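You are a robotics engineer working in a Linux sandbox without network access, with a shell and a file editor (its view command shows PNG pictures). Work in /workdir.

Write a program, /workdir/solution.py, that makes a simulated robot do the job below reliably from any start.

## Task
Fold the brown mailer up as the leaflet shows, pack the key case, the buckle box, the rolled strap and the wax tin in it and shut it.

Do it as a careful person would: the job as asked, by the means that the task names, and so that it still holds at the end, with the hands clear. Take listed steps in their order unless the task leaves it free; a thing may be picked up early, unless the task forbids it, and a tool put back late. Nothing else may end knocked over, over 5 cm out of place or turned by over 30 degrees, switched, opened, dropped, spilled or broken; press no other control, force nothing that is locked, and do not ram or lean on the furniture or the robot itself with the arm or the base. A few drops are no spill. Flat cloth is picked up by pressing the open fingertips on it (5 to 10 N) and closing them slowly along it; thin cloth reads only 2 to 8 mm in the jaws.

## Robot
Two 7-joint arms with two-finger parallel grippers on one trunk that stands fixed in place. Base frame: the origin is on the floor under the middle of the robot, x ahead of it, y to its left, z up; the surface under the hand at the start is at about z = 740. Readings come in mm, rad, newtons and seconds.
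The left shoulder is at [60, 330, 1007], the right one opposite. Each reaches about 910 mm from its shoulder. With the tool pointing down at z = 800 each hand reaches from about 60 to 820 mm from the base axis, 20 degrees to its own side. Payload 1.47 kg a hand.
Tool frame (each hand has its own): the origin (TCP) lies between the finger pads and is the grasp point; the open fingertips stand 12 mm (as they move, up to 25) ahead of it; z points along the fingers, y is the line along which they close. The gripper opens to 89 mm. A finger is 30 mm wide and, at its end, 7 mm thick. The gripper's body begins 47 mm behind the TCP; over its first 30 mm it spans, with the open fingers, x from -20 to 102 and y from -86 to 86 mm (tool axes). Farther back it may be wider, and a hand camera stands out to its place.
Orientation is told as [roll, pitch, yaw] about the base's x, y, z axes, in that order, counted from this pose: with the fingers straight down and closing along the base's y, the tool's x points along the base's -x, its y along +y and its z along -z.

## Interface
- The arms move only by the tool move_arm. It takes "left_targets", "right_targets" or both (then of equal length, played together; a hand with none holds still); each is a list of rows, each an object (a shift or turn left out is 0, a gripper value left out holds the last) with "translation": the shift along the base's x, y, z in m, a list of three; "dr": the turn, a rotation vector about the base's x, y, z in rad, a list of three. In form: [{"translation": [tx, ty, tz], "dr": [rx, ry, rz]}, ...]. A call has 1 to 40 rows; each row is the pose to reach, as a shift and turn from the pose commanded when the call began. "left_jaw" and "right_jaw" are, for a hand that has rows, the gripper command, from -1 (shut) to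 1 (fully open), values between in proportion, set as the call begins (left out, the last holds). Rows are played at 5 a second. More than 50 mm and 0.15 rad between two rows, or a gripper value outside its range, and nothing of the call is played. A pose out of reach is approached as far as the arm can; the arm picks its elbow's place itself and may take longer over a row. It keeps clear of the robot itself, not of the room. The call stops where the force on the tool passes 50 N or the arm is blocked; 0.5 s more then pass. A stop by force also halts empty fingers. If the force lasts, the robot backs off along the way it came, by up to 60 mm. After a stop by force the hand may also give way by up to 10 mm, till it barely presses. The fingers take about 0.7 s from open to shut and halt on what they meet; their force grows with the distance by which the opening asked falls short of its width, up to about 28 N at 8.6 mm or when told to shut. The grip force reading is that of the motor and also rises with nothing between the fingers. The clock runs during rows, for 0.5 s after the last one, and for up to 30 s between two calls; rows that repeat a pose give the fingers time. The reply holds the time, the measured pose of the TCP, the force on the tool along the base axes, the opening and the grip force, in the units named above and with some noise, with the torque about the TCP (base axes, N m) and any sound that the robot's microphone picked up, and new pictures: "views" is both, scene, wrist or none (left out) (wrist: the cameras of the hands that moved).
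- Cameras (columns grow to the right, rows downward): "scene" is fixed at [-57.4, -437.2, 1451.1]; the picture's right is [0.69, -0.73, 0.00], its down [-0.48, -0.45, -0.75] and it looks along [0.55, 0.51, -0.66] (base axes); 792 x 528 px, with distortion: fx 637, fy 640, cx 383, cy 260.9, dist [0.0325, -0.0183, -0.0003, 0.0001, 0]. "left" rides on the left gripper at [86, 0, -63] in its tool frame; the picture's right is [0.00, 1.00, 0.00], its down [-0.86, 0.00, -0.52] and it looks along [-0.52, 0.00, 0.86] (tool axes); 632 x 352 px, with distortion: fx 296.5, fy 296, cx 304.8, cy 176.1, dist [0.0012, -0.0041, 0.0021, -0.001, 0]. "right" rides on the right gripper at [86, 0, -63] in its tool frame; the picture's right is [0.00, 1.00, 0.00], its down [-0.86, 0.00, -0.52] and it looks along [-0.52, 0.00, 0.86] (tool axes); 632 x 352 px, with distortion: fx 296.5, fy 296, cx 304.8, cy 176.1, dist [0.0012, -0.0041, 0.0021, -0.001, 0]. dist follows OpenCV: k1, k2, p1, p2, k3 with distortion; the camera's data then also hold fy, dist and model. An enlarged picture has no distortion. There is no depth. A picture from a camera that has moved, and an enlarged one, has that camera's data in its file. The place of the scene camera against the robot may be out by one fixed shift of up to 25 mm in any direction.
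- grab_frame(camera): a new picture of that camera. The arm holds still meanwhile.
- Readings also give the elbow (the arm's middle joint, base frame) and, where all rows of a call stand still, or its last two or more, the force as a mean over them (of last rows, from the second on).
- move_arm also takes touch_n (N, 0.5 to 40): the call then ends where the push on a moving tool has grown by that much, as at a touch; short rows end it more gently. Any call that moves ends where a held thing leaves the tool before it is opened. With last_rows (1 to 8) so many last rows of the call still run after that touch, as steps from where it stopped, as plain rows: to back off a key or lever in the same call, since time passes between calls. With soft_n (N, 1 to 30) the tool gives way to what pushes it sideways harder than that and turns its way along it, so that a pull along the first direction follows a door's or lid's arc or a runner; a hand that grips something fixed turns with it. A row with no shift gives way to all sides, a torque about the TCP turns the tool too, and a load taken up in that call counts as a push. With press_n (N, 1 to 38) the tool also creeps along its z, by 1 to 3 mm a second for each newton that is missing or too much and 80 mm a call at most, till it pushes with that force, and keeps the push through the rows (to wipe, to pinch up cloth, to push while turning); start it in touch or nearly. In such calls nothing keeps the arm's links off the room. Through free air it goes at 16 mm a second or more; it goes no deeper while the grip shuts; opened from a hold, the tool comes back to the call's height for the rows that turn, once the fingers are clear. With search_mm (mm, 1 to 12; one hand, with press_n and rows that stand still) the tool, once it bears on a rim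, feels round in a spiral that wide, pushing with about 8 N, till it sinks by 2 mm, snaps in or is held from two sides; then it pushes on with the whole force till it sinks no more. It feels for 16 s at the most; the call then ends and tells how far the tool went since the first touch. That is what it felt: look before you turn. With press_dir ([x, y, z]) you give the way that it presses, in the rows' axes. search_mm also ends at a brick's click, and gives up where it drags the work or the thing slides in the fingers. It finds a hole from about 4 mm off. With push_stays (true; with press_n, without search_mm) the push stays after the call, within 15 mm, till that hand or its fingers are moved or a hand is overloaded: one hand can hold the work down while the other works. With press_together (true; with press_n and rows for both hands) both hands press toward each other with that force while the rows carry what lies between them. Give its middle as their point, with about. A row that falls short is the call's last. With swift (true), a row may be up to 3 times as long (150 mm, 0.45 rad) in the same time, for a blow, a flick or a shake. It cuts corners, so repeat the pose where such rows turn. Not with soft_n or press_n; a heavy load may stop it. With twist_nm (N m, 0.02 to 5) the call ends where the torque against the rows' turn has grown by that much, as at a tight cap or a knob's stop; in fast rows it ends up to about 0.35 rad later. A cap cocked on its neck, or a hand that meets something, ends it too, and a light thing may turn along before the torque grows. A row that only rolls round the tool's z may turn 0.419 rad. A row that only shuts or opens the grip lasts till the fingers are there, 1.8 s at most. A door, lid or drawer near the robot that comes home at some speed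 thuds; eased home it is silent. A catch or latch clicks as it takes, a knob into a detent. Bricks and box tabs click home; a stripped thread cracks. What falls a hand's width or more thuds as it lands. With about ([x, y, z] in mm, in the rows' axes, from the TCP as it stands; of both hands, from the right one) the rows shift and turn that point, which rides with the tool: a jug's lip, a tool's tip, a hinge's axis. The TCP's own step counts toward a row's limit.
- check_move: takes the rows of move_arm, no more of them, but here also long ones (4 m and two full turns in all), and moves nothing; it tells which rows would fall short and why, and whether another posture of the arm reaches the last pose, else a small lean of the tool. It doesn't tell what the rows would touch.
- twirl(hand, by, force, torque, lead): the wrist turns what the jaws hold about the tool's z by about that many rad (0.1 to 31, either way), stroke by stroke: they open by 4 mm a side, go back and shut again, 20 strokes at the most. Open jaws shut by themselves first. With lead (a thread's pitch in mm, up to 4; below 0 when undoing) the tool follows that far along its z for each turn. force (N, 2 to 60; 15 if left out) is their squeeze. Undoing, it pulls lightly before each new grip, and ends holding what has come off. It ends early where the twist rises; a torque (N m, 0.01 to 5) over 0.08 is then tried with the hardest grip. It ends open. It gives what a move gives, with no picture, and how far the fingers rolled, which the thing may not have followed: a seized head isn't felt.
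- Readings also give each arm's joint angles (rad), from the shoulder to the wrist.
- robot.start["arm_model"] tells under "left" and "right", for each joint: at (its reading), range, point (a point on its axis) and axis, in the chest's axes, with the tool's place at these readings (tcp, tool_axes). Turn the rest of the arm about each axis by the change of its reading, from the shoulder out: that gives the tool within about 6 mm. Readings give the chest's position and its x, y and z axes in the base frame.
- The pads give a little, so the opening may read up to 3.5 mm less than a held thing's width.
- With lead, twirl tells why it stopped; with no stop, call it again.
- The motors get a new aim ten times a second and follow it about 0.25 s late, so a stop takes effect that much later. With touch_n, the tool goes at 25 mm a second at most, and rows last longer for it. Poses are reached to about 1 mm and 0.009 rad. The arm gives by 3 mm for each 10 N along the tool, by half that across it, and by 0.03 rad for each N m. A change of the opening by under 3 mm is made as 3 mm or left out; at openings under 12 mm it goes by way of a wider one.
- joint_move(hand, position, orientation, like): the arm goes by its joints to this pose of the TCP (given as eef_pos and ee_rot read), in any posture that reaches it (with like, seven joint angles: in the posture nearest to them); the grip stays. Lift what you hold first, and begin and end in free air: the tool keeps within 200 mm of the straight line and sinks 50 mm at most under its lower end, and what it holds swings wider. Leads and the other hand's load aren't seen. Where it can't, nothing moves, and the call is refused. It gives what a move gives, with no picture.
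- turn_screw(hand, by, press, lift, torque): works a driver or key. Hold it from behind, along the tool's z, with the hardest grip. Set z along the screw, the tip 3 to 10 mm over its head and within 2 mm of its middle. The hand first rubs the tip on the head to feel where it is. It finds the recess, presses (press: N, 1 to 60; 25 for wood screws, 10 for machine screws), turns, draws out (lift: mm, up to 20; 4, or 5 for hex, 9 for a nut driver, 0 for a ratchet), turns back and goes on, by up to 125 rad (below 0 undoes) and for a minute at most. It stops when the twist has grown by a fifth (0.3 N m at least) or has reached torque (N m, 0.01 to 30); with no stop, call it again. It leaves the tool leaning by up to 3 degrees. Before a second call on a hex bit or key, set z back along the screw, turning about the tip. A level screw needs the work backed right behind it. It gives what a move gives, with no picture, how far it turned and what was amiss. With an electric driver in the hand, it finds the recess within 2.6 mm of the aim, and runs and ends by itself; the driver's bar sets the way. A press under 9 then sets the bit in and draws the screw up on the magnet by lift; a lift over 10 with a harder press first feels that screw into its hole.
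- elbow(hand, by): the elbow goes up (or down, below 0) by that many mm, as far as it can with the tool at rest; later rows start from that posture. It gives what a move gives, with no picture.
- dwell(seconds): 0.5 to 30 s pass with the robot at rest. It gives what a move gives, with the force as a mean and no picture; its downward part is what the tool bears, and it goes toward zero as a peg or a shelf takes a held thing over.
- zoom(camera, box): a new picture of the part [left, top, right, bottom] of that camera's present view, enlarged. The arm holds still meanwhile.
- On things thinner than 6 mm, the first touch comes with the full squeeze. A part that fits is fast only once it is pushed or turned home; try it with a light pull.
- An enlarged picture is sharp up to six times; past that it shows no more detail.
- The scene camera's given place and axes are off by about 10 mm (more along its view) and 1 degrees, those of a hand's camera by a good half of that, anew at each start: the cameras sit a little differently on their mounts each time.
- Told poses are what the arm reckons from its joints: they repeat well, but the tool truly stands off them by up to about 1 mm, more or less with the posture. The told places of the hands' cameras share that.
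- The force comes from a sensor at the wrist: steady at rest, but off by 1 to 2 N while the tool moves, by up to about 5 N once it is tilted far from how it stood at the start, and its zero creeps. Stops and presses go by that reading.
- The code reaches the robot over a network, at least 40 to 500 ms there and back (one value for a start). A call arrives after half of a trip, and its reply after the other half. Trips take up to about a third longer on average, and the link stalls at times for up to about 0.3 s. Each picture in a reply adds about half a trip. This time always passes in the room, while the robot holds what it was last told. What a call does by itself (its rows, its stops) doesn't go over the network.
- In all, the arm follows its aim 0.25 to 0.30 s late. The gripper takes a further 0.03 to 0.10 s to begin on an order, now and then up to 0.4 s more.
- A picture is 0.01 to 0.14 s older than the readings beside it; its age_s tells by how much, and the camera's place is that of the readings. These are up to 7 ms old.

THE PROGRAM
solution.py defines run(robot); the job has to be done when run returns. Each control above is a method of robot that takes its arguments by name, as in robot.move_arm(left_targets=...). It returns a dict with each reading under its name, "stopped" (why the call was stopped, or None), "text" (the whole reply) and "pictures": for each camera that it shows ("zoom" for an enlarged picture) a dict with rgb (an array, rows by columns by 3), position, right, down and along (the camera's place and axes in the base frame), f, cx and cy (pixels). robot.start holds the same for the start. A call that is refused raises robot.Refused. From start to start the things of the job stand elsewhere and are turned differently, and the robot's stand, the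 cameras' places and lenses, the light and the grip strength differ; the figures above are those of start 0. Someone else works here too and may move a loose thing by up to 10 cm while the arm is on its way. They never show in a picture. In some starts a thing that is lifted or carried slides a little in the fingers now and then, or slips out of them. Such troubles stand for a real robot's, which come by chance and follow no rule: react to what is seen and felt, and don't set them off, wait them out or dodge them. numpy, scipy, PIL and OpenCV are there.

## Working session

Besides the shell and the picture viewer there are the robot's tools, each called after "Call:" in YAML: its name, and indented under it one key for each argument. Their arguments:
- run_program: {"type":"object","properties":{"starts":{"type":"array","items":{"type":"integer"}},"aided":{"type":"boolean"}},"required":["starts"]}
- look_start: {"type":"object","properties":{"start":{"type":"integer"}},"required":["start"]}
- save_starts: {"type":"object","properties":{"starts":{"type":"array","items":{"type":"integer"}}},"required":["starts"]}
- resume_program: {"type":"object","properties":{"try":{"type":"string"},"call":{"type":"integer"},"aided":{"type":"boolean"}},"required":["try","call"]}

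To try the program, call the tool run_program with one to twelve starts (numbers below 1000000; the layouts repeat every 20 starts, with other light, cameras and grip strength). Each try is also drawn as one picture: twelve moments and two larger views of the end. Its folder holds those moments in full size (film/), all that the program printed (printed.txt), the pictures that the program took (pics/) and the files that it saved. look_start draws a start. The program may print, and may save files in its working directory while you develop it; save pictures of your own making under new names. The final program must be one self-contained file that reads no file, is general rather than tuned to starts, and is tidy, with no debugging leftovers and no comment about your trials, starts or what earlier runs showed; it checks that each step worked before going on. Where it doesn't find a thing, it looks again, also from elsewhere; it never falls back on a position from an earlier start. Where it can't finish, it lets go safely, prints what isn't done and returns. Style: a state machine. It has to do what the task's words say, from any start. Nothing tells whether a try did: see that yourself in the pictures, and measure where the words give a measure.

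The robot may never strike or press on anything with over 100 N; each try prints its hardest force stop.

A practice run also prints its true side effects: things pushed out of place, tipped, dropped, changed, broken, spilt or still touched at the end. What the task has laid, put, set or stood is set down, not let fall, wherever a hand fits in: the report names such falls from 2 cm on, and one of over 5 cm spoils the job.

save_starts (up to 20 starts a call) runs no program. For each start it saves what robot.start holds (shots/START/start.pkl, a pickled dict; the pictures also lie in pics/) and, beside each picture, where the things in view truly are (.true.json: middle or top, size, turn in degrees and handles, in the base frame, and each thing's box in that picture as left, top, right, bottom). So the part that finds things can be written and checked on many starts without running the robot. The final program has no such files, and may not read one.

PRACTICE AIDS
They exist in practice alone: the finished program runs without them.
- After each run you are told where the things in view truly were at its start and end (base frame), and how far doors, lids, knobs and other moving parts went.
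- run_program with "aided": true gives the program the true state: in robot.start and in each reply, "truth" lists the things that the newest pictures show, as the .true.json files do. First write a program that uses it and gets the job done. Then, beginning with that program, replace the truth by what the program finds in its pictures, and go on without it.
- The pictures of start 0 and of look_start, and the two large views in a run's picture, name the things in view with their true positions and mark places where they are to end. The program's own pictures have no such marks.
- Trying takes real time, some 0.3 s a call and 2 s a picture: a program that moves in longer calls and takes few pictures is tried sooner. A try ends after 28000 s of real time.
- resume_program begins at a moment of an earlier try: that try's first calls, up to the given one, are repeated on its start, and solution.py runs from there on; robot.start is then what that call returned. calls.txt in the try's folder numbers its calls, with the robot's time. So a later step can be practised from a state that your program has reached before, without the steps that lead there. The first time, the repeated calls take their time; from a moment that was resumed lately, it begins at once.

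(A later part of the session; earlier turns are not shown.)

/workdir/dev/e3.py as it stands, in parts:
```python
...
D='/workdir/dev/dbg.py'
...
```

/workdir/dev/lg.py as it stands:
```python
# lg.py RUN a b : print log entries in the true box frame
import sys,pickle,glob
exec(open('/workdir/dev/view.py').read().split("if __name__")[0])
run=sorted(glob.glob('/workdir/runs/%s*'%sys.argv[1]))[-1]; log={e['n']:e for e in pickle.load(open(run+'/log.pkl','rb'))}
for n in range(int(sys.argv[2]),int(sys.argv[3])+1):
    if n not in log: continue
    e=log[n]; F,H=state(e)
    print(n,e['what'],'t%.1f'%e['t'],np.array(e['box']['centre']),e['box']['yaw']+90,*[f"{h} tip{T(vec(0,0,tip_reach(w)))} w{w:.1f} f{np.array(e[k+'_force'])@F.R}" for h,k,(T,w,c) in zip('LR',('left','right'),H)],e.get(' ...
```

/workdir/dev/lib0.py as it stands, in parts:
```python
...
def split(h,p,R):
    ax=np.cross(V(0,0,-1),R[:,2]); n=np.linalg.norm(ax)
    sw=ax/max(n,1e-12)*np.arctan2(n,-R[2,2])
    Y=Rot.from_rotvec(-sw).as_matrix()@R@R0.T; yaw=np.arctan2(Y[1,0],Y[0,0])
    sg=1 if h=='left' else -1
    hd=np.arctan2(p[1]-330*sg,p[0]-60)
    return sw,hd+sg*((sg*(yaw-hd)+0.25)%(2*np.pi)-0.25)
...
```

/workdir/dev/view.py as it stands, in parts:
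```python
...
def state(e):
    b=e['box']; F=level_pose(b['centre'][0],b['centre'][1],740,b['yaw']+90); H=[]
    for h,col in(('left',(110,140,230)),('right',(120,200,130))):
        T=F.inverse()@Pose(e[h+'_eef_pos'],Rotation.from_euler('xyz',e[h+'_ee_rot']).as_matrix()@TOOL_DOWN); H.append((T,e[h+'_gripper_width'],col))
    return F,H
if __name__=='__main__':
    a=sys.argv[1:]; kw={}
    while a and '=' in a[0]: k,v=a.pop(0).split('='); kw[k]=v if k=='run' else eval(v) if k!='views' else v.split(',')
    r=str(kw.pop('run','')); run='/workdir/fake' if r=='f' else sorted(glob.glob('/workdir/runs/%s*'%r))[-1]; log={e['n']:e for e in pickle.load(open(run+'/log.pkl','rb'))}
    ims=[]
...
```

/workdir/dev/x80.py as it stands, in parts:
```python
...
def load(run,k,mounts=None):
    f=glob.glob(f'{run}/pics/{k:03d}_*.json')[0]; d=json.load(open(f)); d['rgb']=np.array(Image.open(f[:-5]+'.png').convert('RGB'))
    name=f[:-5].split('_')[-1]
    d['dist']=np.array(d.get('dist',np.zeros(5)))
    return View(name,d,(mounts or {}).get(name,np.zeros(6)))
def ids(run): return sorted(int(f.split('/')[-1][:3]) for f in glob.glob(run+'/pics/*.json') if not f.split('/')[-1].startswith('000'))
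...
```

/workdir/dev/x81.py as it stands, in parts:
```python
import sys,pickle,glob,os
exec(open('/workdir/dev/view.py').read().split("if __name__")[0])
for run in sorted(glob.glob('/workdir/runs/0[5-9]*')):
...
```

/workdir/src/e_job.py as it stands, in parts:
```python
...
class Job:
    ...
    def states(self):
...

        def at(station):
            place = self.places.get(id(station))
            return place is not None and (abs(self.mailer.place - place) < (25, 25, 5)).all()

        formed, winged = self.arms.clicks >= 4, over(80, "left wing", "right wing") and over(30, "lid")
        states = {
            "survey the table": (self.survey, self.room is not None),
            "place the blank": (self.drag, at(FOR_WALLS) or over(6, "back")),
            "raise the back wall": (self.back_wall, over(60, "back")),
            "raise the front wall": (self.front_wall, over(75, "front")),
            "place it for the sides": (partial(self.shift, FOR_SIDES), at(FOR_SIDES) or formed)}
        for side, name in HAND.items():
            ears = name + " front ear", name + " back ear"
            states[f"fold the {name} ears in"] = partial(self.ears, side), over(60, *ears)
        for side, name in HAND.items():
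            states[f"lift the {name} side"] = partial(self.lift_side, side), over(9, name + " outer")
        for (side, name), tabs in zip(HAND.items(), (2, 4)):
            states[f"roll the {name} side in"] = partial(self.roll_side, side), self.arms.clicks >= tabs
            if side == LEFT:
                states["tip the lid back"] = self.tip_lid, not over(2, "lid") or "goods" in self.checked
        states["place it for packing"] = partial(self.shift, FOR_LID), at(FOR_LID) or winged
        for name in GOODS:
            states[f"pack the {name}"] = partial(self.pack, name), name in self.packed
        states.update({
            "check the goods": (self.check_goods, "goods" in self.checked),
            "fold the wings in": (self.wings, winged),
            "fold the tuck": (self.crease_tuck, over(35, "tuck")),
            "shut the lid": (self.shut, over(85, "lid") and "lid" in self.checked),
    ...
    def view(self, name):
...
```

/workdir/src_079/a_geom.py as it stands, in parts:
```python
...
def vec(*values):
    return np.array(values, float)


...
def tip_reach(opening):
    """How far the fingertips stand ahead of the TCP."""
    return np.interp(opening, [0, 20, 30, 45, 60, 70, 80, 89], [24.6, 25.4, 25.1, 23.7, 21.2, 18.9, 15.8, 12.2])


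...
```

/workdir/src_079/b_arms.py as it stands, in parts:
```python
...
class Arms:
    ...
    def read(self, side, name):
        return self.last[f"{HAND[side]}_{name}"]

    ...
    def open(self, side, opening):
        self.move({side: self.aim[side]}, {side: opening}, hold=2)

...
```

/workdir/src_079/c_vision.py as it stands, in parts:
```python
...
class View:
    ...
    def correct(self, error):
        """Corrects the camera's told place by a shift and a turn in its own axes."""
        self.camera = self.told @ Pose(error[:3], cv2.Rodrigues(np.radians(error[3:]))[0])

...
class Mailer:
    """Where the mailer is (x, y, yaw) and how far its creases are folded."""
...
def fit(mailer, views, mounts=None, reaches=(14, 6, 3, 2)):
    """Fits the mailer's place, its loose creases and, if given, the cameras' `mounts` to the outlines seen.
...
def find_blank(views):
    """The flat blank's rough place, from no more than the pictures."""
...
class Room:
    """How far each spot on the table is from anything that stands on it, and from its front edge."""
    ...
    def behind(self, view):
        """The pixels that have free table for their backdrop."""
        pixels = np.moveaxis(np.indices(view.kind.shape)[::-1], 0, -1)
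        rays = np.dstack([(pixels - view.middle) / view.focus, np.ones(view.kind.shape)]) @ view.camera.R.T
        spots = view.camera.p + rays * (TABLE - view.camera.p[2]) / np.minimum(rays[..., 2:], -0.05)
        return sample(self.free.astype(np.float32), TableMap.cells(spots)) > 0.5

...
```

```bash
cd /workdir && awk '/== fold the left ears/{p=1} p' runs/083_start135/trace.txt | cut -c1-190 | head -150
```

```text
== fold the left ears in at call 137 t276
   look [471.3 209.1  17.8] misfit 0.001 0.5s err [-0.7 -1.9 -0.2] 
147 t292 L[0 0 0]w0 R[-0 0 -0]w0 (472,211,-0) 18/0 
   look [471.3 209.3  17.8] misfit 0.002 0.7s err [-0.7 -1.7 -0.2] 
152 t298 L[0 0 0]w0 R[-0 -0 14]w0 (472,211,-0) 18/0 
153 t299 L[0 0 0]w0 R[-2 -1 26]w0 (472,211,-0) 18/0 
154 t300 L[-0 0 0]w0 R[-2 0 25]w0 (472,211,-0) 18/0 
155 t309 L[1 1 1]w0 R[-2 -0 26]w0 (472,211,-0) 18/0 LFE=142 front=85
156 t313 L[1 1 1]w0 R[-2 -0 26]w0 (472,211,-0) 18/0 
157 t316 L[0 0 0]w0 R[-2 -0 26]w0 (472,211,-0) 18/0 LFE=82
158 t318 L[-0 1 0]w0 R[-2 -0 26]w0 (472,211,-0) 18/0 
159 t320 L[0 1 0]w0 R[-1 0 25]w0 (472,211,-0) 18/0 
160 t327 L[-0 1 1]w0 R[-2 -0 26]w0 (472,211,-0) 18/0 back=75 LBE=139
162 t335 L[0 0 0]w0 R[-2 -0 26]w0 (472,211,-0) 18/0 back=71 LBE=80
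163 t337 L[0 1 0]w0 R[-0 0 -0]w0 (472,211,-0) 18/0 
== fold the right ears in at call 163 t337
   look [471.5 209.2  17.8] misfit 0.001 0.5s err [-0.5 -1.8 -0.2] 
   look [471.5 208.7  17.8] misfit 0.001 0.8s err [-0.5 -2.3 -0.2] 
178 t358 L[-1 1 21]w0 R[0 0 -0]w0 (472,211,-0) 18/0 
179 t359 L[-0 0 26]w0 R[-0 0 -0]w0 (472,211,-0) 18/0 
181 t368 L[-0 0 26]w0 R[0 -1 -0]w0 (472,211,-0) 18/0 front=86 RFE=138
183 t376 L[-0 0 26]w0 R[-0 -0 -0]w0 (472,211,-0) 18/0 RFE=80
186 t387 L[-0 0 26]w0 R[-1 -0 -0]w0 (472,211,-0) 18/0 RBE=136
188 t395 L[-0 1 26]w0 R[0 0 0]w0 (472,211,-0) 18/0 RBE=79
189 t396 L[0 0 -0]w0 R[-0 0 -0]w0 (472,211,-0) 18/0 
== lift the left side at call 189 t396
   look [471.5 209.5  17.8] misfit 0.001 0.4s err [-0.5 -1.5 -0.2] 
199 t412 L[0 0 -0]w0 R[-0 -0 0]w34 (472,211,-0) 18/0 
   look [471.3 209.6  17.9] misfit 0.001 0.5s err [-0.7 -1.4 -0.1] 
204 t419 L[0 -0 -0]w0 R[-0 0 0]w3 (472,211,0) 18/0 
205 t421 L[0 -0 -0]w0 R[-1 -3 24]w3 (472,210,0) 17/0 
207 t424 L[-1 -0 3]w0 R[-0 -2 24]w3 (472,210,0) 18/0 
208 t427 L[-4 0 -0]w0 R[0 -2 24]w3 (472,210,0) 17/0 
209 t428 L[-6 1 -1]w0 R[1 -1 23]w3 (472,210,0) 17/0 
210 t429 L[-7 1 -1]w0 R[2 -1 23]w3 (473,210,0) 17/0 
211 t431 L[-7 0 -1]w0 R[2 -0 22]w3 (473,209,0) 16/0 
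213 t434 L[-7 1 -1]w0 R[3 0 22]w4 (473,209,0) 16/0 LO=5
214 t436 L[-8 -1 -2]w0 R[3 0 22]w4 (473,209,0) 16/0 LO=9
215 t438 L[-8 -0 -2]w0 R[4 1 21]w4 (473,209,-0) 16/0 LT=2 LO=15
216 t440 L[-8 -1 -3]w0 R[4 1 21]w4 (473,209,-0) 16/0 LO=24
217 t442 L[-8 -0 -2]w0 R[5 1 21]w4 (473,209,-0) 16/0 LO=35
218 t445 L[-7 0 -2]w0 R[5 1 21]w4 (473,209,-0) 16/0 LO=43
220 t450 L[0 0 -0]w0 R[4 0 21]w4 (473,209,0) 16/0 LT=1 LO=18
221 t452 L[0 -0 -0]w0 R[-0 -0 1]w3 (472,210,0) 17/0 
222 t453 L[0 -0 -0]w0 R[-0 0 1]w24 (472,210,-0) 17/0 
== lift the right side at call 223 t454
   look [471.9 208.8  17.5] misfit 0.001 0.5s err [-0.1 -1.2  0.5] 
233 t473 L[0 0 0]w34 R[0 -0 1]w0 (472,210,-0) 17/0 
   look [472.  209.   17.4] misfit 0.001 0.7s err [-0.  -1.   0.4] {'LFE': (86, 82)}
238 t480 L[0 0 0]w3 R[-1 -0 0]w0 (473,210,0) 17/0 
239 t481 L[3 2 24]w3 R[-1 -0 0]w0 (473,210,0) 17/0 
240 t483 L[2 2 24]w3 R[-0 -0 1]w0 (473,209,0) 17/0 
242 t487 L[2 1 23]w3 R[-7 -1 1]w0 (471,210,0) 18/0 
243 t488 L[3 1 23]w3 R[-8 0 0]w0 (471,210,0) 19/0 
244 t490 L[3 1 22]w3 R[-8 0 -0]w0 (471,210,0) 19/0 
245 t492 L[3 0 22]w4 R[-8 0 -0]w0 (471,210,0) 19/0 RO=4
246 t494 L[3 -1 22]w4 R[-8 1 -1]w0 (471,211,0) 19/0 RO=8
247 t495 L[4 -1 22]w4 R[-8 0 -1]w0 (471,211,-0) 19/0 RO=14 RT=2
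248 t498 L[4 -1 22]w4 R[-7 -0 -1]w0 (471,211,-0) 19/0 RO=23
249 t500 L[4 -1 22]w4 R[-7 0 -2]w0 (471,211,-0) 19/0 RO=33
250 t502 L[4 -1 22]w4 R[-8 0 -2]w0 (471,211,-0) 19/0 RO=42
252 t508 L[4 -0 21]w4 R[-0 -0 1]w0 (472,211,0) 19/0 RO=17 RT=1
253 t509 L[-0 -0 0]w3 R[-0 -0 0]w0 (472,210,0) 17/0 
254 t510 L[0 0 0]w24 R[-0 -0 0]w0 (472,210,-0) 17/0 
== roll the left side in at call 255 t511
   look [471.8 208.3  17.4] misfit 0.001 0.6s err [-0.2 -1.7  0.4] {'LFE': (87, 82)}
265 t530 L[0 0 0]w0 R[-0 0 0]w0 (472,210,-0) 17/0 
   look [471.6 208.7  17.4] misfit 0.001 0.7s err [-0.4 -1.3  0.4] {'LFE': (88, 82), 'LBE': (84, 80), 'RFE': (84, 80)}
270 t536 L[0 1 0]w0 R[-2 -0 16]w0 (472,210,-0) 17/0 
271 t537 L[0 0 0]w0 R[-0 1 25]w0 (472,210,-0) 17/0 
272 t542 L[1 1 1]w0 R[-0 1 25]w0 (472,210,-0) 17/0 LT=8 LI=7 LO=80 LFE=88 front=83
273 t543 L[1 1 0]w60 R[-1 1 25]w0 (472,210,-0) 17/0 LT=6 LI=5 LO=83
274 t548 L[1 2 3]w60 R[-0 1 25]w0 (472,209,-0) 17/0 LBE=99 LT=39 LI=40 LO=92 LFE=102
275 t550 L[1 1 2]w60 R[-1 0 0]w0 (472,209,-0) 17/0 LFE=100
276 t552 L[0 1 2]w60 R[-1 -0 0]w0 (472,209,-0) 17/0 LFE=96
280 t560 L[0 1 2]w60 R[-1 0 2]w0 (472,209,-0) 17/0 LBE=92
281 t562 L[1 0 2]w54 R[-2 0 1]w0 (473,209,-0) 17/0 LT=58 LI=50 LFE=90
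282 t564 L[0 -0 2]w46 R[-1 0 1]w0 (473,209,-0) 17/0 LBE=90 LT=66 LI=62 LO=88
283 t565 L[1 -1 2]w40 R[-1 0 1]w0 (473,211,-0) 17/0 LT=64 LI=79
284 t567 L[0 -0 1]w33 R[-1 -0 1]w0 (472,213,0) 17/0 LT=62 LI=90
285 t568 L[0 1 3]w27 R[-1 -0 0]w0 (474,211,-0) 17/0 LI=98 STOP stopped in row 5 (left hand): the held thing left the tool; the commanded pose is now the 
286 t570 L[-0 0 2]w26 R[-1 -0 1]w0 (473,210,-0) 17/0 
287 t573 L[0 0 -0]w26 R[-0 1 0]w0 (473,210,0) 17/0 back=82
289 t576 L[1 -0 -1]w26 R[-1 1 16]w0 (472,210,-0) 17/0 
290 t577 L[1 0 -0]w26 R[-2 -1 27]w0 (472,210,-0) 17/0 
291 t580 L[1 6 -0]w9 R[-3 -2 27]w0 (472,209,-0) 18/0 LI=118
292 t583 L[-7 4 11]w9 R[-2 -2 27]w0 (472,209,-0) 18/0 
293 t584 L[-1 -2 -0]w30 R[-2 -2 27]w0 (472,209,-0) 18/0 LT=54 LI=110
294 t586 L[0 1 -0]w30 R[-2 -2 27]w0 (472,209,-0) 18/0 back=76 LT=34 LI=69 LO=52 LFE=82
295 t587 L[-0 0 0]w0 R[-2 -2 27]w0 (472,209,-0) 18/0 LI=73 LO=41
296 t588 L[-0 -0 4]w0 R[-2 -2 27]w0 (472,209,-0) 18/0 LBE=80 LT=37 LI=81 LO=38
297 t589 L[-4 -1 27]w0 R[-1 -1 26]w0 (472,209,-0) 18/0 LBE=83
298 t590 L[-1 -1 26]w0 R[-1 -2 26]w0 (473,209,-0) 18/0 
299 t593 L[-1 -1 25]w0 R[-1 -1 26]w0 (473,209,-0) 18/0 
300 t595 L[-0 0 -0]w0 R[-1 -0 2]w0 (472,209,-0) 18/0 LT=34 LI=69 LO=40 STOP stopped in row 5 (left hand): the held thing left the tool; the commanded pose is now the 
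301 t596 L[0 -0 -0]w0 R[-4 -3 29]w0 (473,209,-0) 18/0 
302 t598 L[0 -0 -0]w0 R[-1 0 0]w0 (473,209,-0) 18/0 
== roll the left side in at call 302 t598
307 t606 L[0 0 0]w0 R[-1 -0 0]w0 (473,209,-0) 18/0 LBE=80
   look [471.6 208.7  17.4] misfit 0.030 0.5s err [-1.4 -0.3 -0.6] {'front': (88, 83), 'back': (88, 75), 'LFE': (90, 82), 'LBE': (90, 80), 'LO': (90, 41), 'LT': (88, 34), 'LI': (92, 69), 'RF
!!  Trouble('the left outer crease did not fold')
== recover at call 309 t608
   measure [471.7 209.1  17.6] misfit 0.002 5.0s err [-1.3  0.1 -0.4] {'back': (85, 75), 'lid': (-15, 0), 'tuck': (5, 0), 'LFE': (90, 82), 'LBE': (90, 80), 'LT': (88, 34), 'LI': (92, 69), 'R
== roll the left side in at call 316 t613
   look [472.2 209.5  17.5] misfit 0.002 0.5s err [-0.8  0.5 -0.5] {'back': (83, 75), 'lid': (-12, 0), 'tuck': (5, 0), 'LFE': (90, 82), 'LBE': (90, 80), 'LT': (88, 34), 'LI': (92, 69), 'RFE'
325 t630 L[0 0 0]w60 R[-1 0 0]w0 (473,209,-0) 18/0 
   look [472.7 208.4  17.5] misfit 0.001 1.0s err [-0.3 -0.6 -0.5] {'LFE': (90, 82), 'LBE': (90, 80), 'LT': (88, 34), 'LI': (92, 69), 'RFE': (84, 80)}
330 t636 L[0 0 1]w60 R[-2 -0 16]w0 (473,209,-0) 18/0 
331 t637 L[-0 1 1]w60 R[-1 -1 26]w0 (473,209,-0) 18/0 
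332 t642 L[-0 1 -0]w60 R[-1 -0 26]w0 (473,209,-0) 18/0 back=73 LBE=88 LO=86 LFE=89
333 t644 L[0 0 0]w60 R[-1 -0 0]w0 (482,195,0) 20/0 LBE=80 LO=66 LFE=85
334 t646 L[-0 0 -0]w60 R[-1 0 0]w0 (483,193,0) 21/0 LO=64
335 t648 L[-0 0 0]w60 R[-1 -0 0]w0 (483,193,-0) 21/0 
337 t651 L[-0 0 1]w60 R[-1 -0 1]w0 (483,191,-0) 21/0 
339 t657 L[-4 -7 22]w58 R[-1 -0 1]w0 (483,191,-0) 21/0 LBE=101 LT=22 LI=83 LO=75 LFE=86
340 t659 L[-1 -7 24]w53 R[-1 -0 1]w0 (478,213,-0) 20/0 LBE=141 LT=17 LI=86 LO=93 LFE=118
341 t660 L[-17 3 47]w54 R[-1 -0 1]w0 (481,210,0) 21/0 LBE=143 LT=26 LI=77 LFE=113 STOP stopped in row 4 (left hand): the force on the tool passed its limit at 53 N (the readings
342 t663 L[2 3 11]w50 R[-2 -0 3]w0 (467,215,-0) 18/0 LBE=128 LT=29 LO=90 LFE=90
343 t664 L[0 4 8]w44 R[-2 -1 3]w0 (468,211,-0) 19/0 RBE=80 LBE=90 LT=38 LI=83
344 t667 L[-0 1 8]w43 R[-1 0 0]w0 (466,208,-0) 17/0 back=81 LT=41
346 t670 L[1 1 6]w43 R[-3 -0 17]w0 (466,208,-0) 17/0 
347 t671 L[1 1 6]w43 R[-0 1 25]w0 (466,208,-0) 17/0 
348 t679 L[3 -1 2]w42 R[-0 1 25]w0 (466,208,-0) 17/0 back=78 LO=87
349 t681 L[1 -2 3]w41 R[-0 1 25]w0 (466,208,-0) 17/0 LT=37 LI=82 LO=86
350 t684 L[2 0 0]w36 R[-1 1 25]w0 (466,208,-0) 17/0 
351 t688 L[-16 1 36]w38 R[1 2 24]w0 (466,208,-0) 17/0 LBE=92 LT=50 LI=89 LO=90
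352 t692 L[3 -1 1]w36 R[-0 1 25]w0 (466,208,-0) 17/0 LBE=89 LT=40 LO=86
353 t696 L[-10 0 30]w38 R[1 1 24]w0 (466,208,-0) 17/0 LBE=90 LT=57 LO=89
354 t700 L[3 -1 1]w36 R[-0 1 25]w0 (466,208,-0) 17/0 LBE=89 LT=40 LI=90 LO=86
355 t704 L[-8 1 26]w38 R[1 1 24]w0 (466,208,-0) 17/0 LT=62 LI=88 LO=88
356 t708 L[3 -1 1]w36 R[-0 1 25]w0 (466,208,-0) 17/0 LT=41 LI=91 LO=86
357 t712 L[-10 0 30]w38 R[1 1 24]w0 (466,208,-0) 17/0 LT=59 LI=88 LO=89
358 t714 L[-7 -1 24]w38 R[1 1 24]w0 (466,208,-0) 17/0 LT=61
!!  Trouble('the left wall is 37.6 mm thick')
== recover at call 358 t714
359 t716 L[-7 0 19]w38 R[0 1 2]w0 (466,208,-0) 17/0 
360 t718 L[-0 0 -0]w33 R[-0 0 1]w0 (467,175,-0) 19/0 back=75 LBE=83 LT=34 LI=69 LO=60 LFE=83 STOP stopped in row 3 (left hand): the held thing left the tool; the commanded pose is now the 
361 t719 L[0 0 -0]w34 R[-0 0 1]w0 (468,173,-0) 20/0 LO=53
   measure [468.3 171.2  19.9] misfit 0.002 3.6s err [ 0.3 -1.8 -0.1] {'LFE': (90, 82), 'LBE': (90, 83), 'LT': (88, 34), 'LI': (92, 69), 'RFE': (85, 79)}
== place it for the sides at call 369 t729
   look [467.7 171.   20.1] misfit 0.002 0.3s err [-0.3 -2.   0.1] {'LFE': (90, 82), 'LBE': (90, 83), 'LT': (88, 34), 'LI': (92, 69), 'RFE': (85, 79)}
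377 t741 L[0 0 -0]w34 R[-1 -0 1]w34 (468,173,-0) 20/0 
   look [467.4 171.3  20.2] misfit 0.001 0.5s err [-0.6 -1.7  0.2] {'LFE': (90, 82), 'LBE': (90, 83), 'LT': (88, 34), 'LI': (92, 69), 'RFE': (86, 79)}
   goal [470. 210.  18.]
382 t746 L[0 0 -0]w34 R[-1 -0 1]w3 (468,173,0) 20/0 back=73 LO=51 LFE=86 front=88
383 t749 L[0 0 0]w34 R[-1 -0 1]w3 (471,212,0) 18/0 back=70
384 t750 L[0 0 -0]w34 R[-1 -0 1]w24 (471,212,-0) 18/0 
== roll the left side in at call 385 t751
   look [471.4 210.8  17.8] misfit 0.002 0.4s err [ 0.4 -1.2 -0.2] {'lid': (-5, 0), 'LFE': (90, 86), 'LBE': (90, 83), 'LT': (88, 34), 'LI': (92, 69), 'RFE': (86, 79)}
395 t768 L[1 0 1]w60 R[-1 0 0]w0 (471,212,-0) 18/0 
```

```bash
cd /workdir && for s in 134 136 124; do awk '/== roll the left side/{p=1} /== tip the lid|== roll the right/{p=0} p' runs/083_start$s/trace.txt | cut -c1-170 | tail -n +7; done; python3 dev/lg.py 083_start135 274 295 | cut -c1-180
```

```text
275 t569 L[0 1 0]w0 R[-1 -0 25]w0 (469,234,-0) 18/0 front=82 LO=80 LT=8 LI=7 LFE=88
276 t570 L[0 0 0]w60 R[-1 -1 25]w0 (469,234,-0) 18/0 LO=82 LT=6 LI=5
277 t575 L[1 1 4]w60 R[-1 -1 25]w0 (469,234,-0) 18/0 LBE=100 LO=92 LT=41 LI=38 LFE=103
278 t577 L[1 1 3]w60 R[0 0 -0]w0 (469,234,-0) 18/0 
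279 t580 L[0 0 2]w60 R[-0 -0 0]w0 (469,234,-0) 18/0 LFE=99
280 t581 L[1 1 2]w60 R[-0 -0 3]w0 (469,234,-0) 18/0 front=84
281 t583 L[0 0 2]w60 R[0 0 -0]w0 (469,233,-0) 18/0 LFE=96
282 t585 L[0 0 2]w60 R[0 -0 -0]w0 (469,233,-0) 18/0 LFE=92
283 t588 L[0 0 2]w60 R[-1 -1 3]w0 (469,233,-0) 18/0 LBE=90 LFE=90
284 t591 L[1 -1 2]w53 R[-1 -0 3]w0 (470,234,-0) 18/0 LT=63 LI=44
285 t592 L[1 -1 2]w46 R[-0 0 3]w0 (470,234,-0) 18/0 LT=82
286 t594 L[1 -2 2]w40 R[-0 0 3]w0 (470,234,-0) 18/0 LT=93 LI=50
287 t596 L[1 -2 2]w34 R[-0 1 2]w0 (470,237,-0) 18/0 LI=57
288 t597 L[0 0 4]w25 R[-1 1 2]w0 (470,237,-0) 18/0 LT=98 LI=62
289 t600 L[0 -0 2]w25 R[0 0 -0]w0 (470,236,-0) 18/0 back=86
291 t604 L[1 -1 0]w25 R[-2 -1 19]w0 (470,236,-0) 18/0 
292 t605 L[2 -1 0]w25 R[1 1 25]w0 (470,236,-0) 18/0 
293 t608 L[-1 1 5]w20 R[1 1 25]w0 (470,236,-0) 18/0 back=84 LT=84 LI=82
294 t610 L[3 2 -3]w10 R[0 0 25]w0 (470,236,-0) 18/0 LT=70 LI=110
295 t614 L[-10 4 19]w10 R[1 1 24]w0 (470,235,-0) 18/0 
296 t615 L[0 -1 0]w30 R[0 0 25]w0 (470,235,-0) 18/0 LT=74 LI=105
297 t617 L[0 -1 0]w30 R[0 0 25]w0 (470,235,-0) 18/0 LT=76 LI=103
298 t618 L[1 -1 0]w0 R[0 0 25]w0 (470,235,-0) 18/0 
300 t621 L[-2 -0 16]w0 R[1 1 24]w0 (470,235,-0) 18/0 back=87 front=88 LT=80 LI=99 heard: click, click
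301 t622 L[1 -1 22]w0 R[1 1 24]w0 (470,235,-0) 18/0 LT=85 LI=94
303 t626 L[0 -1 -0]w0 R[0 0 25]w0 (470,235,-0) 18/0 
304 t629 L[1 -1 0]w0 R[0 -0 -1]w0 (470,235,-0) 18/0 
271 t560 L[-2 -0 0]w0 R[-3 -1 21]w0 (472,210,-0) 18/0 
272 t561 L[-2 0 0]w0 R[-0 1 24]w0 (472,210,-0) 18/0 
273 t568 L[-2 0 1]w0 R[-0 1 24]w0 (472,210,-0) 18/0 front=83 LFE=88 LI=6 LT=7 LO=80
274 t569 L[-2 -0 1]w60 R[-0 1 25]w0 (472,210,-0) 18/0 LI=4 LT=5 LO=82
275 t573 L[-0 2 3]w60 R[-0 1 24]w0 (472,210,-0) 18/0 LFE=100 LI=43 LT=38 LO=92 LBE=98
276 t575 L[-2 0 2]w60 R[-0 -0 -1]w0 (472,209,-0) 18/0 LFE=98
277 t577 L[-1 0 2]w60 R[-0 0 -0]w0 (472,209,-0) 18/0 LFE=95
278 t579 L[-1 1 2]w60 R[0 0 3]w0 (472,209,-0) 18/0 front=86
279 t581 L[-2 0 2]w60 R[-0 -0 -0]w0 (472,209,-0) 18/0 LFE=91
281 t586 L[-1 -0 2]w60 R[-2 -0 4]w0 (472,209,-0) 18/0 LBE=90
282 t588 L[-0 -1 2]w54 R[-1 1 3]w0 (473,209,-0) 19/0 LI=51 LT=58
283 t590 L[-1 -1 2]w46 R[-1 1 3]w0 (474,209,-0) 19/0 LT=78
284 t592 L[-1 -1 2]w40 R[-1 0 3]w0 (474,209,-0) 19/0 LI=53 LT=92
285 t594 L[0 -2 1]w34 R[-1 1 3]w0 (474,211,-0) 18/0 LI=56 LT=98
286 t595 L[-0 -2 2]w26 R[-1 1 3]w0 (474,212,-0) 18/0 LI=61
287 t598 L[-1 -0 1]w27 R[-0 0 -1]w0 (473,213,-0) 18/0 back=86
289 t602 L[1 -0 -0]w27 R[-2 -1 20]w0 (474,213,-0) 18/0 
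290 t603 L[1 -0 0]w27 R[0 1 24]w0 (474,213,-0) 18/0 
291 t606 L[-1 3 4]w20 R[-0 1 24]w0 (474,213,-0) 18/0 back=84 LI=85 LT=82
292 t609 L[1 5 -2]w10 R[-1 -0 25]w0 (473,213,-0) 19/0 LI=110 LT=70
293 t612 L[-12 7 23]w10 R[-0 -0 24]w0 (473,213,-0) 18/0 
294 t613 L[-1 -0 -0]w30 R[-1 -1 25]w0 (473,212,-0) 18/0 LI=105 LT=74
295 t615 L[-1 -0 0]w30 R[-1 -1 24]w0 (473,213,-0) 18/0 LI=104 LT=76
296 t616 L[-1 -0 0]w0 R[-1 -1 25]w0 (473,213,-0) 18/0 
298 t619 L[-1 -0 16]w0 R[-0 -0 24]w0 (473,213,-0) 18/0 back=87 front=88 LI=99 LT=81 heard: click, click
299 t620 L[-1 -1 21]w0 R[-0 -0 24]w0 (473,213,-0) 18/0 LI=92 LT=89
301 t624 L[-1 -0 -0]w0 R[-1 -0 24]w0 (473,213,-0) 18/0 
302 t627 L[-1 -0 -0]w0 R[-0 -0 -1]w0 (473,213,-0) 18/0 
273 t554 L[1 1 0]w0 R[-2 -1 26]w0 (467,209,-0) 18/0 LT=8 LO=80 LI=7 LFE=88
274 t555 L[-0 1 -0]w60 R[-2 -1 26]w0 (467,209,-0) 18/0 LT=5 LO=82 LI=5
275 t559 L[0 2 3]w60 R[-2 -1 26]w0 (467,209,-0) 18/0 LT=41 LO=92 LI=37 LBE=99 LFE=101
276 t561 L[-0 1 3]w60 R[0 0 -0]w0 (467,209,-0) 18/0 
277 t563 L[-0 1 2]w60 R[-0 1 0]w0 (468,208,-0) 18/0 LFE=96
278 t565 L[0 2 2]w60 R[0 0 3]w0 (468,208,-0) 18/0 front=85
279 t566 L[0 1 2]w60 R[0 0 -0]w0 (468,208,-0) 18/0 LFE=94
280 t568 L[-0 1 2]w60 R[0 1 0]w0 (468,208,-0) 18/0 LFE=90
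281 t572 L[0 0 2]w60 R[-1 0 4]w0 (468,208,-0) 18/0 RBE=78 LBE=90
282 t574 L[1 -0 2]w54 R[-1 0 3]w0 (468,208,-0) 18/0 LT=64 LI=42
283 t576 L[0 -1 2]w46 R[-1 0 3]w0 (468,208,-0) 18/0 LT=85 LO=88
284 t577 L[1 -2 1]w40 R[-0 1 3]w0 (469,209,-0) 18/0 LT=95 LI=46
285 t578 L[1 -2 1]w34 R[-0 1 3]w0 (469,211,-0) 18/0 LT=97 LI=54
286 t580 L[0 -0 3]w26 R[-0 1 3]w0 (469,211,-0) 18/0 LI=61
287 t583 L[-0 -0 1]w26 R[-0 0 0]w0 (469,211,-0) 18/0 back=88
289 t586 L[1 -0 0]w26 R[-1 0 18]w0 (469,211,-0) 18/0 
290 t588 L[1 -1 0]w26 R[-1 0 25]w0 (469,211,-0) 18/0 
291 t590 L[-2 -1 4]w22 R[-0 0 25]w0 (469,211,-0) 18/0 back=85 LT=91 LI=73
292 t593 L[0 4 -0]w10 R[-0 0 25]w0 (469,211,-0) 18/0 LT=70 LI=110
293 t596 L[-8 6 17]w10 R[0 0 25]w0 (469,211,-0) 18/0 LT=79 LI=102
294 t597 L[0 -0 0]w30 R[-0 0 25]w0 (469,211,-0) 18/0 LI=100
296 t601 L[0 -0 0]w0 R[-0 0 25]w0 (469,211,-0) 18/0 
298 t604 L[-0 -1 16]w0 R[0 0 25]w0 (469,211,-0) 18/0 back=87 front=88 heard: click, click
299 t605 L[0 -1 21]w0 R[0 0 25]w0 (469,211,-0) 18/0 LT=90 LI=90
301 t609 L[0 -0 0]w0 R[0 0 25]w0 (469,211,-0) 18/0 
302 t611 L[0 -0 0]w0 R[-0 0 -0]w0 (469,211,-0) 18/0 
274 move_arm t547.5 [472. 209. 741.] 17.0 L tip[-30.4  84.3  65.1] w60.4 f[1.1 2.2 3.1] R tip[ -5.7 -51.2   4. ] w0.0 f[-0.3  0.8 25.3] 
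275 move_arm t549.7 [472. 209. 741.] 17.0 L tip[-30.4  84.3  64.7] w60.4 f[0.9 1.2 2.5] R tip[ -2.6 -50.3  93.7] w0.0 f[-0.6  0.2  0.2] 
276 move_arm t551.7 [472. 209. 741.] 17.0 L tip[-30.4  84.3  64.7] w60.4 f[0.1 1.1 2.4] R tip[ -26.8 -104.6   67.3] w0.0 f[-0.9 -0.3  0.4] 
277 move_arm t553.4 [472. 209. 741.] 17.0 L tip[-30.4  84.4  64.6] w60.4 f[0.3 1.1 2.3] R tip[ -24.3 -105.    60. ] w0.0 f[-1.1  0.   0.7] 
278 move_arm t554.6 [472. 209. 741.] 17.0 L tip[-30.4  84.4  64.6] w60.4 f[0.8 1.  2. ] R tip[ -24.2 -104.9   91. ] w0.0 f[-1.  -0.1  0.6] 
279 move_arm t556.6 [472. 209. 741.] 17.0 L tip[-30.5  84.3  64.6] w60.4 f[0.3 1.  2.3] R tip[  44.2 -104.7   73.4] w0.0 f[-1.   0.2  0.4] 
280 move_arm t560.2 [472. 209. 741.] 17.0 L tip[-30.5  84.4  64.6] w60.4 f[0.2 1.1 1.9] R tip[  23.5 -105.8   55.2] w0.0 f[-1.1  0.   2.2] 
281 move_arm t562.2 [473. 209. 741.] 17.0 L tip[-31.6  83.8  50.4] w53.6 f[0.2 0.1 2.5] R tip[  22.3 -105.5   54.8] w0.0 f[-1.5 -0.1  1.1] 
282 move_arm t563.8 [473. 209. 741.] 17.0 L tip[-31.7  85.1  40.4] w45.6 f[0.  0.  2.5] R tip[  22.6 -105.6   54.8] w0.0 f[-1.   0.2  0.8] 
283 move_arm t565.4 [473. 211. 741.] 17.0 L tip[-32.3  87.3  32. ] w40.1 f[ 0.1 -0.7  1.7] R tip[  22.  -107.4   54.7] w0.0 f[-0.9  0.1  0.7] 
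284 move_arm t566.7 [472. 213. 742.] 17.0 L tip[-31.6  89.2  28.1] w32.9 f[0.  0.1 0.3] R tip[  22.3 -109.6   54.7] w0.0 f[-1.1 -0.1  0.5] 
285 move_arm t568.4 [474. 211. 741.] 17.0 L tip[-31.8  92.4  25.3] w26.8 f[-0.1  0.4  0.6] R tip[  21.1 -107.    54.6] w0.0 f[-0.9 -0.   0.2] stopped in row 5 (left hand): the held
286 move_arm t570.1 [473. 210. 741.] 17.0 L tip[-32.6  91.8  24.6] w26.4 f[-0.4  0.3  1.8] R tip[  21.2 -106.8   54.2] w0.0 f[-0.8 -0.1  1.2] 
287 move_arm t573.1 [473. 210. 742.] 17.0 L tip[-32.2  91.9  24.6] w26.4 f[ 0.2  0.4 -0.1] R tip[ -4.6 -50.5  22. ] w0.0 f[-0.3  0.5  0.4] 
288 move_arm t574.3 [473. 210. 742.] 17.0 L tip[-32.2  91.9  24.6] w26.4 f[ 0.4  0.3 -0.2] R tip[ -4.  -50.9  10.8] w0.0 f[-0.6  0.2  0.5] 
289 move_arm t576.1 [472. 210. 741.] 17.0 L tip[-31.5  91.5  24.7] w26.4 f[ 0.8 -0.4 -0.7] R tip[ -6.  -51.8   4. ] w0.0 f[-1.   1.1 16. ] 
290 move_arm t577.2 [472. 210. 741.] 17.0 L tip[-31.5  91.5  24.8] w26.4 f[ 0.6  0.  -0.4] R tip[ -5.9 -51.8   3.9] w0.0 f[-2.2 -1.2 26.9] 
291 move_arm t580.0 [472. 209. 741.] 18.0 L tip[-30.9  99.8  25.3] w9.1 f[-0.2  6.2 -0.3] R tip[ -6.7 -51.6   3.6] w0.0 f[-2.9 -2.3 27.3] 
292 move_arm t582.8 [472. 209. 741.] 18.0 L tip[-30.7  99.8  25.2] w9.1 f[-6.3  3.6 10.1] R tip[ -6.5 -51.6   3.7] w0.0 f[-1.7 -1.7 26.5] 
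293 move_arm t584.0 [472. 209. 741.] 18.0 L tip[-29.5  98.7  25.4] w30.4 f[-0.6 -1.7 -0.3] R tip[ -6.6 -51.6   3.6] w0.0 f[-2.5 -2.  26.9] 
294 move_arm t585.8 [472. 209. 741.] 18.0 L tip[-30.1  98.1  88.2] w30.0 f[ 0.1  0.5 -0.5] R tip[ -6.5 -51.5   3.6] w0.0 f[-2.4 -1.9 27.1] 
295 move_arm t586.8 [472. 209. 741.] 18.0 L tip[-30.   98.   86.6] w0.0 f[-0.5  0.2  0.3] R tip[ -6.5 -51.5   3.7] w0.0 f[-2.4 -1.9 27. ] 
```

```bash
cd /workdir && cat > dev/x82.py <<'EOF'
import sys,pickle,glob,os
exec(open('/workdir/dev/view.py').read().split("if __name__")[0])
cols=[('R','raise the back wall',0),('R','raise the back wall',1),('R','fold the left ears in',0),('R','lift the left side',0),('R','roll the left side in',0),('R','roll the right side in',0),('L','raise the front wall',0),('L','raise the front wall',1),('L','fold the right ears in',0),('L','lift the right side',0),('L','roll the right side in',0),('L','tip the lid back',0)]
T=[];N=[]
for run in sorted(glob.glob('/workdir/runs/0[678]*')):
    if not os.path.exists(run+'/log.pkl'): continue
    try: L=pickle.load(open(run+'/log.pkl','rb'))
    except Exception: continue
    if len(L)<200 or L[1]['n']>10: continue
    row=[]
    for h,tag,k in cols:
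        hn={'L':'left','R':'right'}[h]; got=[]; prev=0
        for e in L:
            if e['tag']!=tag or not e['box']: continue
            f=e[hn+'_force'][2]
            if f>19 and prev<=19:
                F,H=state(e); P,w,c=H['LR'.index(h)]; got.append(P(vec(0,0,tip_reach(w)))[2]+0.03*(f-24))
            prev=f
        row.append(got[k] if len(got)>k else np.nan)
    E=[e for e in L if e['tag']=='place the blank' and e['what']=='move_arm' and e['box']]
    F,H=state(E[-2]); row+=[H[1][0](vec(0,0,24.6))[2],H[0][0](vec(0,0,24.6))[2]]
    T.append(row);N.append(run.split('/')[-1])
T=np.array(T); M=np.nanmedian(T,0); print(M); print(np.nanstd(T,0))
for n,r in zip(N,T-M): print('%-14s R'%n,r[12:13],r[:6],'L',r[13:],r[6:12])
EOF
python3 dev/x82.py
```

```text
[ 5.8  2.6  7.2  5.4  7.2 69.3 10.2  8.3  7.2  5.4  7.3 65.4 -0.2 -0.1]
[0.8 0.6 0.7 0.9 0.7 0.6 0.2 0.2 0.2 0.7 0.3 0.4 0.6 0.2]
062_start60    R [0.9] [ 1.   0.7  1.1 -0.   1.1  1. ] L [-0.1] [-0.  -0.1 -0.  -1.  -0.2 -0.2]
062_start61    R [-0.6] [-1.  -0.5 -0.9 -2.1 -1.2 -0.9] L [-0.1] [-0.2  0.1 -0.3 -0.7  0.   0. ]
062_start64    R [-0.1] [-0.3 -0.2 -0.  -1.  -0.2 -0.8] L [-0.3] [ 0.1  0.1 -0.2 -0.9  0.  -0.3]
062_start67    R [-0.1] [-0.3 -0.1 -0.1 -1.  -0.1 -0.2] L [0.5] [ 0.6  0.6  0.5 -0.3  0.1  nan]
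062_start68    R [-0.9] [-1.7 -1.2 -1.4 -2.7 -1.6 -1.5] L [-0.1] [ 0.3  0.  -0.1 -0.8 -0.1 -0.1]
062_start69    R [0.2] [ 0.2  0.2  0.2 -0.4  nan  nan] L [0.3] [ 0.6  0.4  0.3 -0.1  nan  nan]
062_start72    R [1.] [1.4 0.7 0.9 0.5 0.7 2.2] L [-0.1] [-0.   0.2  0.  -0.6  0.   0.2]
062_start73    R [0.2] [ 0.1  0.3  0.2 -0.3  0.3  0.3] L [0.] [ 0.2 -0.1  0.1 -0.6  0.2  0.2]
062_start74    R [0.1] [ 0.2  0.2 -0.  -0.6  0.2  0. ] L [-0.2] [-0.1 -0.  -0.4 -1.1 -0.4  nan]
062_start75    R [0.] [-0.3 -0.2 -0.2 -1.2 -0.3 -0.3] L [0.3] [ 0.3  0.1  0.1 -0.6  0.4  0. ]
062_start76    R [0.3] [ 0.1  0.2  0.1 -0.6  0.2  0.3] L [0.2] [ 0.2  0.1  0.2 -0.6  0.   0.2]
062_start77    R [-0.2] [-0.2 -0.3 -0.3 -1.1 -0.2 -0.6] L [-0.4] [-0.  -0.1 -0.4 -1.2 -0.4 -0.4]
069_start81    R [0.2] [ 0.1  0.   0.1 -0.6  0.3  0.1] L [-0.3] [-0.1 -0.2 -0.1  1.5 -0.1 -0. ]
069_start82    R [0.3] [0.1 0.4 0.2 1.  0.4 0.4] L [0.4] [0.5 0.4 0.4 0.1 0.6 0.3]
069_start83    R [-0.2] [-0.1 -0.2 -0.1  0.9 -0.1 -0.5] L [-0.] [0.3 0.1 0.  0.2 0.2 nan]
069_start85    R [0.1] [-0.5 -0.7 -0.6 -1.6 -0.7 -0.4] L [0.] [ 0.3 -0.1  0.1  0.6 -0.2  0.1]
069_start86    R [0.1] [ 0.2 -0.   0.1  0.5  0.1 -0. ] L [0.] [0.2 0.1 0.3 1.  0.2 0.2]
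069_start87    R [-0.1] [-0.2  0.1 -0.3 -0.2  0.  -0.3] L [0.1] [0.3 0.3 0.2 0.3 0.9 1.9]
069_start89    R [0.1] [0.2 0.3 0.4 nan nan nan] L [-0.1] [-0.2 -0.1 -0.3  nan  nan  nan]
069_start90    R [0.1] [0.4 0.1 0.  0.8 0.2 0.2] L [-0.2] [-0.3 -0.6 -0.4  0.1 -0.6 -0.5]
069_start98    R [-0.] [0.3 0.2 0.  1.6 0.2 0. ] L [0.2] [ 0.3  0.   0.1 -0.   0.1  0.2]
069_start99    R [0.1] [-0.1 -0.1  0.1 -0.4  0.1  0.1] L [-0.1] [ 0.3 -0.1  0.2  0.7  0.2  0.3]
072_start100   R [-0.3] [-0.1 -0.2 -0.   0.1 -0.1 -0.5] L [0.1] [-0.2 -0.3 -0.2  0.2 -0.4 -0.6]
072_start102   R [-0.3] [-0.2 -0.2 -0.1  0.4  0.  -0.4] L [-0.4] [-0.1 -0.3 -0.1  0.4 -0.3  nan]
072_start103   R [0.2] [-0.5 -0.4 -0.3 -0.1 -0.4 -0.7] L [0.] [-0.  -0.2  0.1 -0.4  0.2 -0.1]
072_start104   R [0.4] [ 0.4  0.4  0.6 -0.1  0.6  0.7] L [-0.4] [-0.  -0.2 -0.5  0.7 -0.1 -0.5]
072_start105   R [0.3] [-0.   0.3  0.3  0.   0.  -0.2] L [0.] [ 0.1 -0.   0.1 -0.  -0.1  0.1]
072_start107   R [-0.] [-0.  -0.1  0.   1.  -0.2  0.2] L [0.1] [-0.   0.  -0.  -0.  -0.2 -0.1]
072_start108   R [-0.9] [-1.3 -1.1 -1.4 -1.  -1.2 -1. ] L [0.] [-0.  -0.1  0.  -0.1 -0.3 -0.2]
072_start109   R [-0.6] [-0.6 -0.7 -0.8  0.2 -0.6 -0.7] L [0.1] [-0.   0.  -0.1  1.1 -0.3  0. ]
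072_start111   R [-0.] [0.1 0.1 0.2 0.6 0.3 0. ] L [-0.1] [ 0.   0.1 -0.1  0.1 -0.3 -0. ]
072_start114   R [-0.] [ 0.2  0.  -0.1  0.7 -0.   0.1] L [-0.2] [-0.  -0.  -0.3 -0.2  0.2 -0.3]
072_start116   R [0.5] [0.5 0.6 0.8 0.9 0.7 0.1] L [0.] [0.3 0.1 0.2 0.5 0.4 0.2]
072_start117   R [0.1] [0.1 0.1 0.1 0.2 0.2 0.1] L [-0.4] [-0.2 -0.4 -0.5  0.  -0.3 -0.5]
083_start124   R [-0.1] [ 0.   0.1  0.  -1.6 -0.2  0.2] L [-0.2] [-0.   0.1  0.1 -1.2  0.2 -0. ]
083_start134   R [-0.1] [-0.2 -0.4 -0.4  0.1 -0.3  0.2] L [0.] [-0.   0.1  0.1  0.1 -0.   nan]
083_start135   R [-2.7] [-3.6 -2.7 -3.2  1.  -3.1  nan] L [0.1] [ 0.4 -0.  -0.   0.5  nan  nan]
083_start136   R [-0.1] [ 0.  -0.  -0.1  0.7 -0.3 -0.7] L [-0.1] [ 0.  -0.2 -0.3  0.7  0.2  nan]
083_start137   R [0.] [ 0.2 -0.  -0.1  1.   0.1 -0. ] L [0.] [0.4 0.1 0.1 0.6 0.  0. ]
083_start139   R [-0.] [-0.1  0.1  0.1  1.  -0.   0.2] L [-0.2] [-0.1 -0.1 -0.2  1.  -0.1  nan]
```

```bash
cd /workdir && cat > dev/x83.py <<'EOF'
exec(open('/workdir/dev/x80.py').read().split("if __name__")[0])
import pickle
np.set_printoptions(precision=1,suppress=True,linewidth=200)
for run,lift in [(r,float(l)) for r,l in zip(sys.argv[1::2],sys.argv[2::2])]:
    run='/workdir/runs/'+run; I=ids(run); D=pickle.load(open(run+'/looks.pkl','rb'))
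    shots=[l['n'] for l in D['looks'] if l['kind']=='view']; pic=dict(zip(shots,I))
    for L in (0,lift):
        def ld(k,mounts=None):
            v=load(run,k,mounts)
            if v.name=='right': v.told=v.told+Z*L; v.correct(v.mount)
            return v
        views=[ld(k) for k in I[3:9]]; mounts={n:np.zeros(6) for n in ('left','right')}
        m,u=fit(find_blank(views[:2]),views,mounts,(14,12,5,2)); room=Room(views,m)
        print(run[-12:],'lift',L,'mounts',mounts['left'],mounts['right'])
        E=[]
        for l in [l for l in D['looks'] if l['kind']=='look' and len(l['shots'])==4][:8]:
            vs=[ld(pic[n],mounts) for n,_ in l['shots']]
            for v in vs: v.kind[(v.kind>0)&~room.behind(v)]=0
            m0=Mailer(*l['after']); row=[]
            for sel in (vs,[v for v in vs if v.name=='left'],[v for v in vs if v.name=='right']):
                row+=list(fit(m0,sel,None,(6,3,2))[0].place-l['truth'][0])
            E.append(row)
        E=np.array(E); print('  both',E.mean(0)[:3],'left',E.mean(0)[3:6],'right',E.mean(0)[6:],'sd',E.std(0))
EOF
OMP_NUM_THREADS=1 python3 dev/x83.py 083_start135 3 062_start68 1.4 072_start108 1.2 062_start72 -1 062_start60 -1 083_start136 0.1
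```

```text
083_start135 lift 0 mounts [ 1.7  2.8 -6.   0.3 -0.1  0.3] [  4.9   0.9 -17.7  -0.5   0.1   0.2]
  both [-0.4 -1.3 -0.1] left [ 0.1 -0.6 -0. ] right [-0.6 -2.1 -0.1] sd [0.4 0.5 0.3 0.5 0.5 0.3 0.3 0.6 0.3]
083_start135 lift 3.0 mounts [ 1.5  2.6 -6.2  0.2 -0.1  0.3] [  4.9  -0.  -14.8  -0.5   0.1   0.2]
  both [-0.5 -0.7 -0.1] left [-0.1 -0.5 -0. ] right [-0.9 -1.2 -0. ] sd [0.5 0.4 0.3 0.5 0.5 0.3 0.6 0.3 0.3]
/062_start68 lift 0 mounts [ 2.1  4.6  3.6 -0.1  0.5 -0. ] [ 0.9  9.6  9.4 -0.4  0.1  0.1]
  both [ 0.3 -0.2  0.2] left [0.9 0.4 0.3] right [-0.2 -0.9  0.2] sd [0.4 0.4 0.2 0.4 0.6 0.2 0.3 0.4 0.1]
/062_start68 lift 1.4 mounts [ 2.   4.6  3.5 -0.1  0.5 -0. ] [ 1.   9.3 10.8 -0.4  0.1  0.1]
  both [0.2 0.  0.2] left [0.9 0.4 0.3] right [-0.3 -0.3  0.2] sd [0.4 0.4 0.2 0.5 0.6 0.2 0.4 0.3 0.1]
072_start108 lift 0 mounts [-2.5 -3.7  4.2 -0.1  0.5 -0. ] [ 0.4  2.   3.8  0.3 -0.1  0.2]
  both [ 0.6 -1.1  0.2] left [ 0.8 -0.5  0.2] right [ 0.6 -1.6  0.1] sd [0.3 0.4 0.3 0.5 0.5 0.3 0.2 0.4 0.3]
072_start108 lift 1.2 mounts [-2.5 -3.7  4.1 -0.1  0.5 -0. ] [ 0.5  1.7  4.9  0.3 -0.1  0.2]
  both [ 0.6 -0.9  0.2] left [ 0.7 -0.4  0.2] right [ 0.4 -1.2  0.2] sd [0.3 0.4 0.3 0.5 0.5 0.3 0.2 0.5 0.3]
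/062_start72 lift 0 mounts [ 5.5 -1.2  5.4  0.  -0.5  0.1] [-3.1 -2.1  5.1  0.5  0.1 -0.4]
  both [0.3 2.1 0.1] left [1.3 1.4 0.1] right [-0.8  3.1  0.1] sd [0.5 0.6 0.2 0.4 0.6 0.2 0.9 0.5 0.3]
/062_start72 lift -1.0 mounts [ 5.5 -1.3  5.5  0.  -0.4  0.1] [-3.1 -1.9  4.2  0.5  0.1 -0.4]
  both [0.3 1.9 0.1] left [1.3 1.4 0.1] right [-0.7  2.7  0.1] sd [0.5 0.5 0.2 0.4 0.6 0.2 0.8 0.5 0.3]
/062_start60 lift 0 mounts [ 3.5  3.4 -4.5 -0.1  0.2  0.3] [-5.2  5.4  3.7 -0.9  0.3  0.1]
  both [-0.1  0.5 -0.1] left [-0.6 -0.  -0.1] right [ 0.4  1.  -0.1] sd [0.5 0.4 0.2 0.5 0.4 0.2 0.6 0.6 0.3]
/062_start60 lift -1.0 mounts [ 3.6  3.5 -4.4 -0.1  0.2  0.3] [-5.2  5.6  2.7 -0.9  0.3  0.1]
  both [-0.   0.3 -0.1] left [-0.6 -0.1 -0.1] right [ 0.6  0.6 -0.2] sd [0.5 0.3 0.2 0.5 0.4 0.2 0.5 0.5 0.3]
083_start136 lift 0 mounts [ 2.3 -2.7  7.1 -0.3 -0.2  0.5] [ 2.4  0.   3.3 -0.2  0.1 -0.1]
  both [0.  0.7 0.1] left [0.2 1.  0.1] right [-0.1  0.4  0.1] sd [0.4 0.4 0.3 0.5 0.5 0.3 0.5 0.5 0.4]
083_start136 lift 0.1 mounts [ 2.3 -2.6  7.1 -0.3 -0.2  0.5] [ 2.3 -0.   3.4 -0.2  0.1 -0.1]
  both [0.  0.8 0.1] left [0.2 1.  0.1] right [-0.1  0.5  0.1] sd [0.4 0.4 0.3 0.5 0.5 0.3 0.5 0.5 0.4]
```

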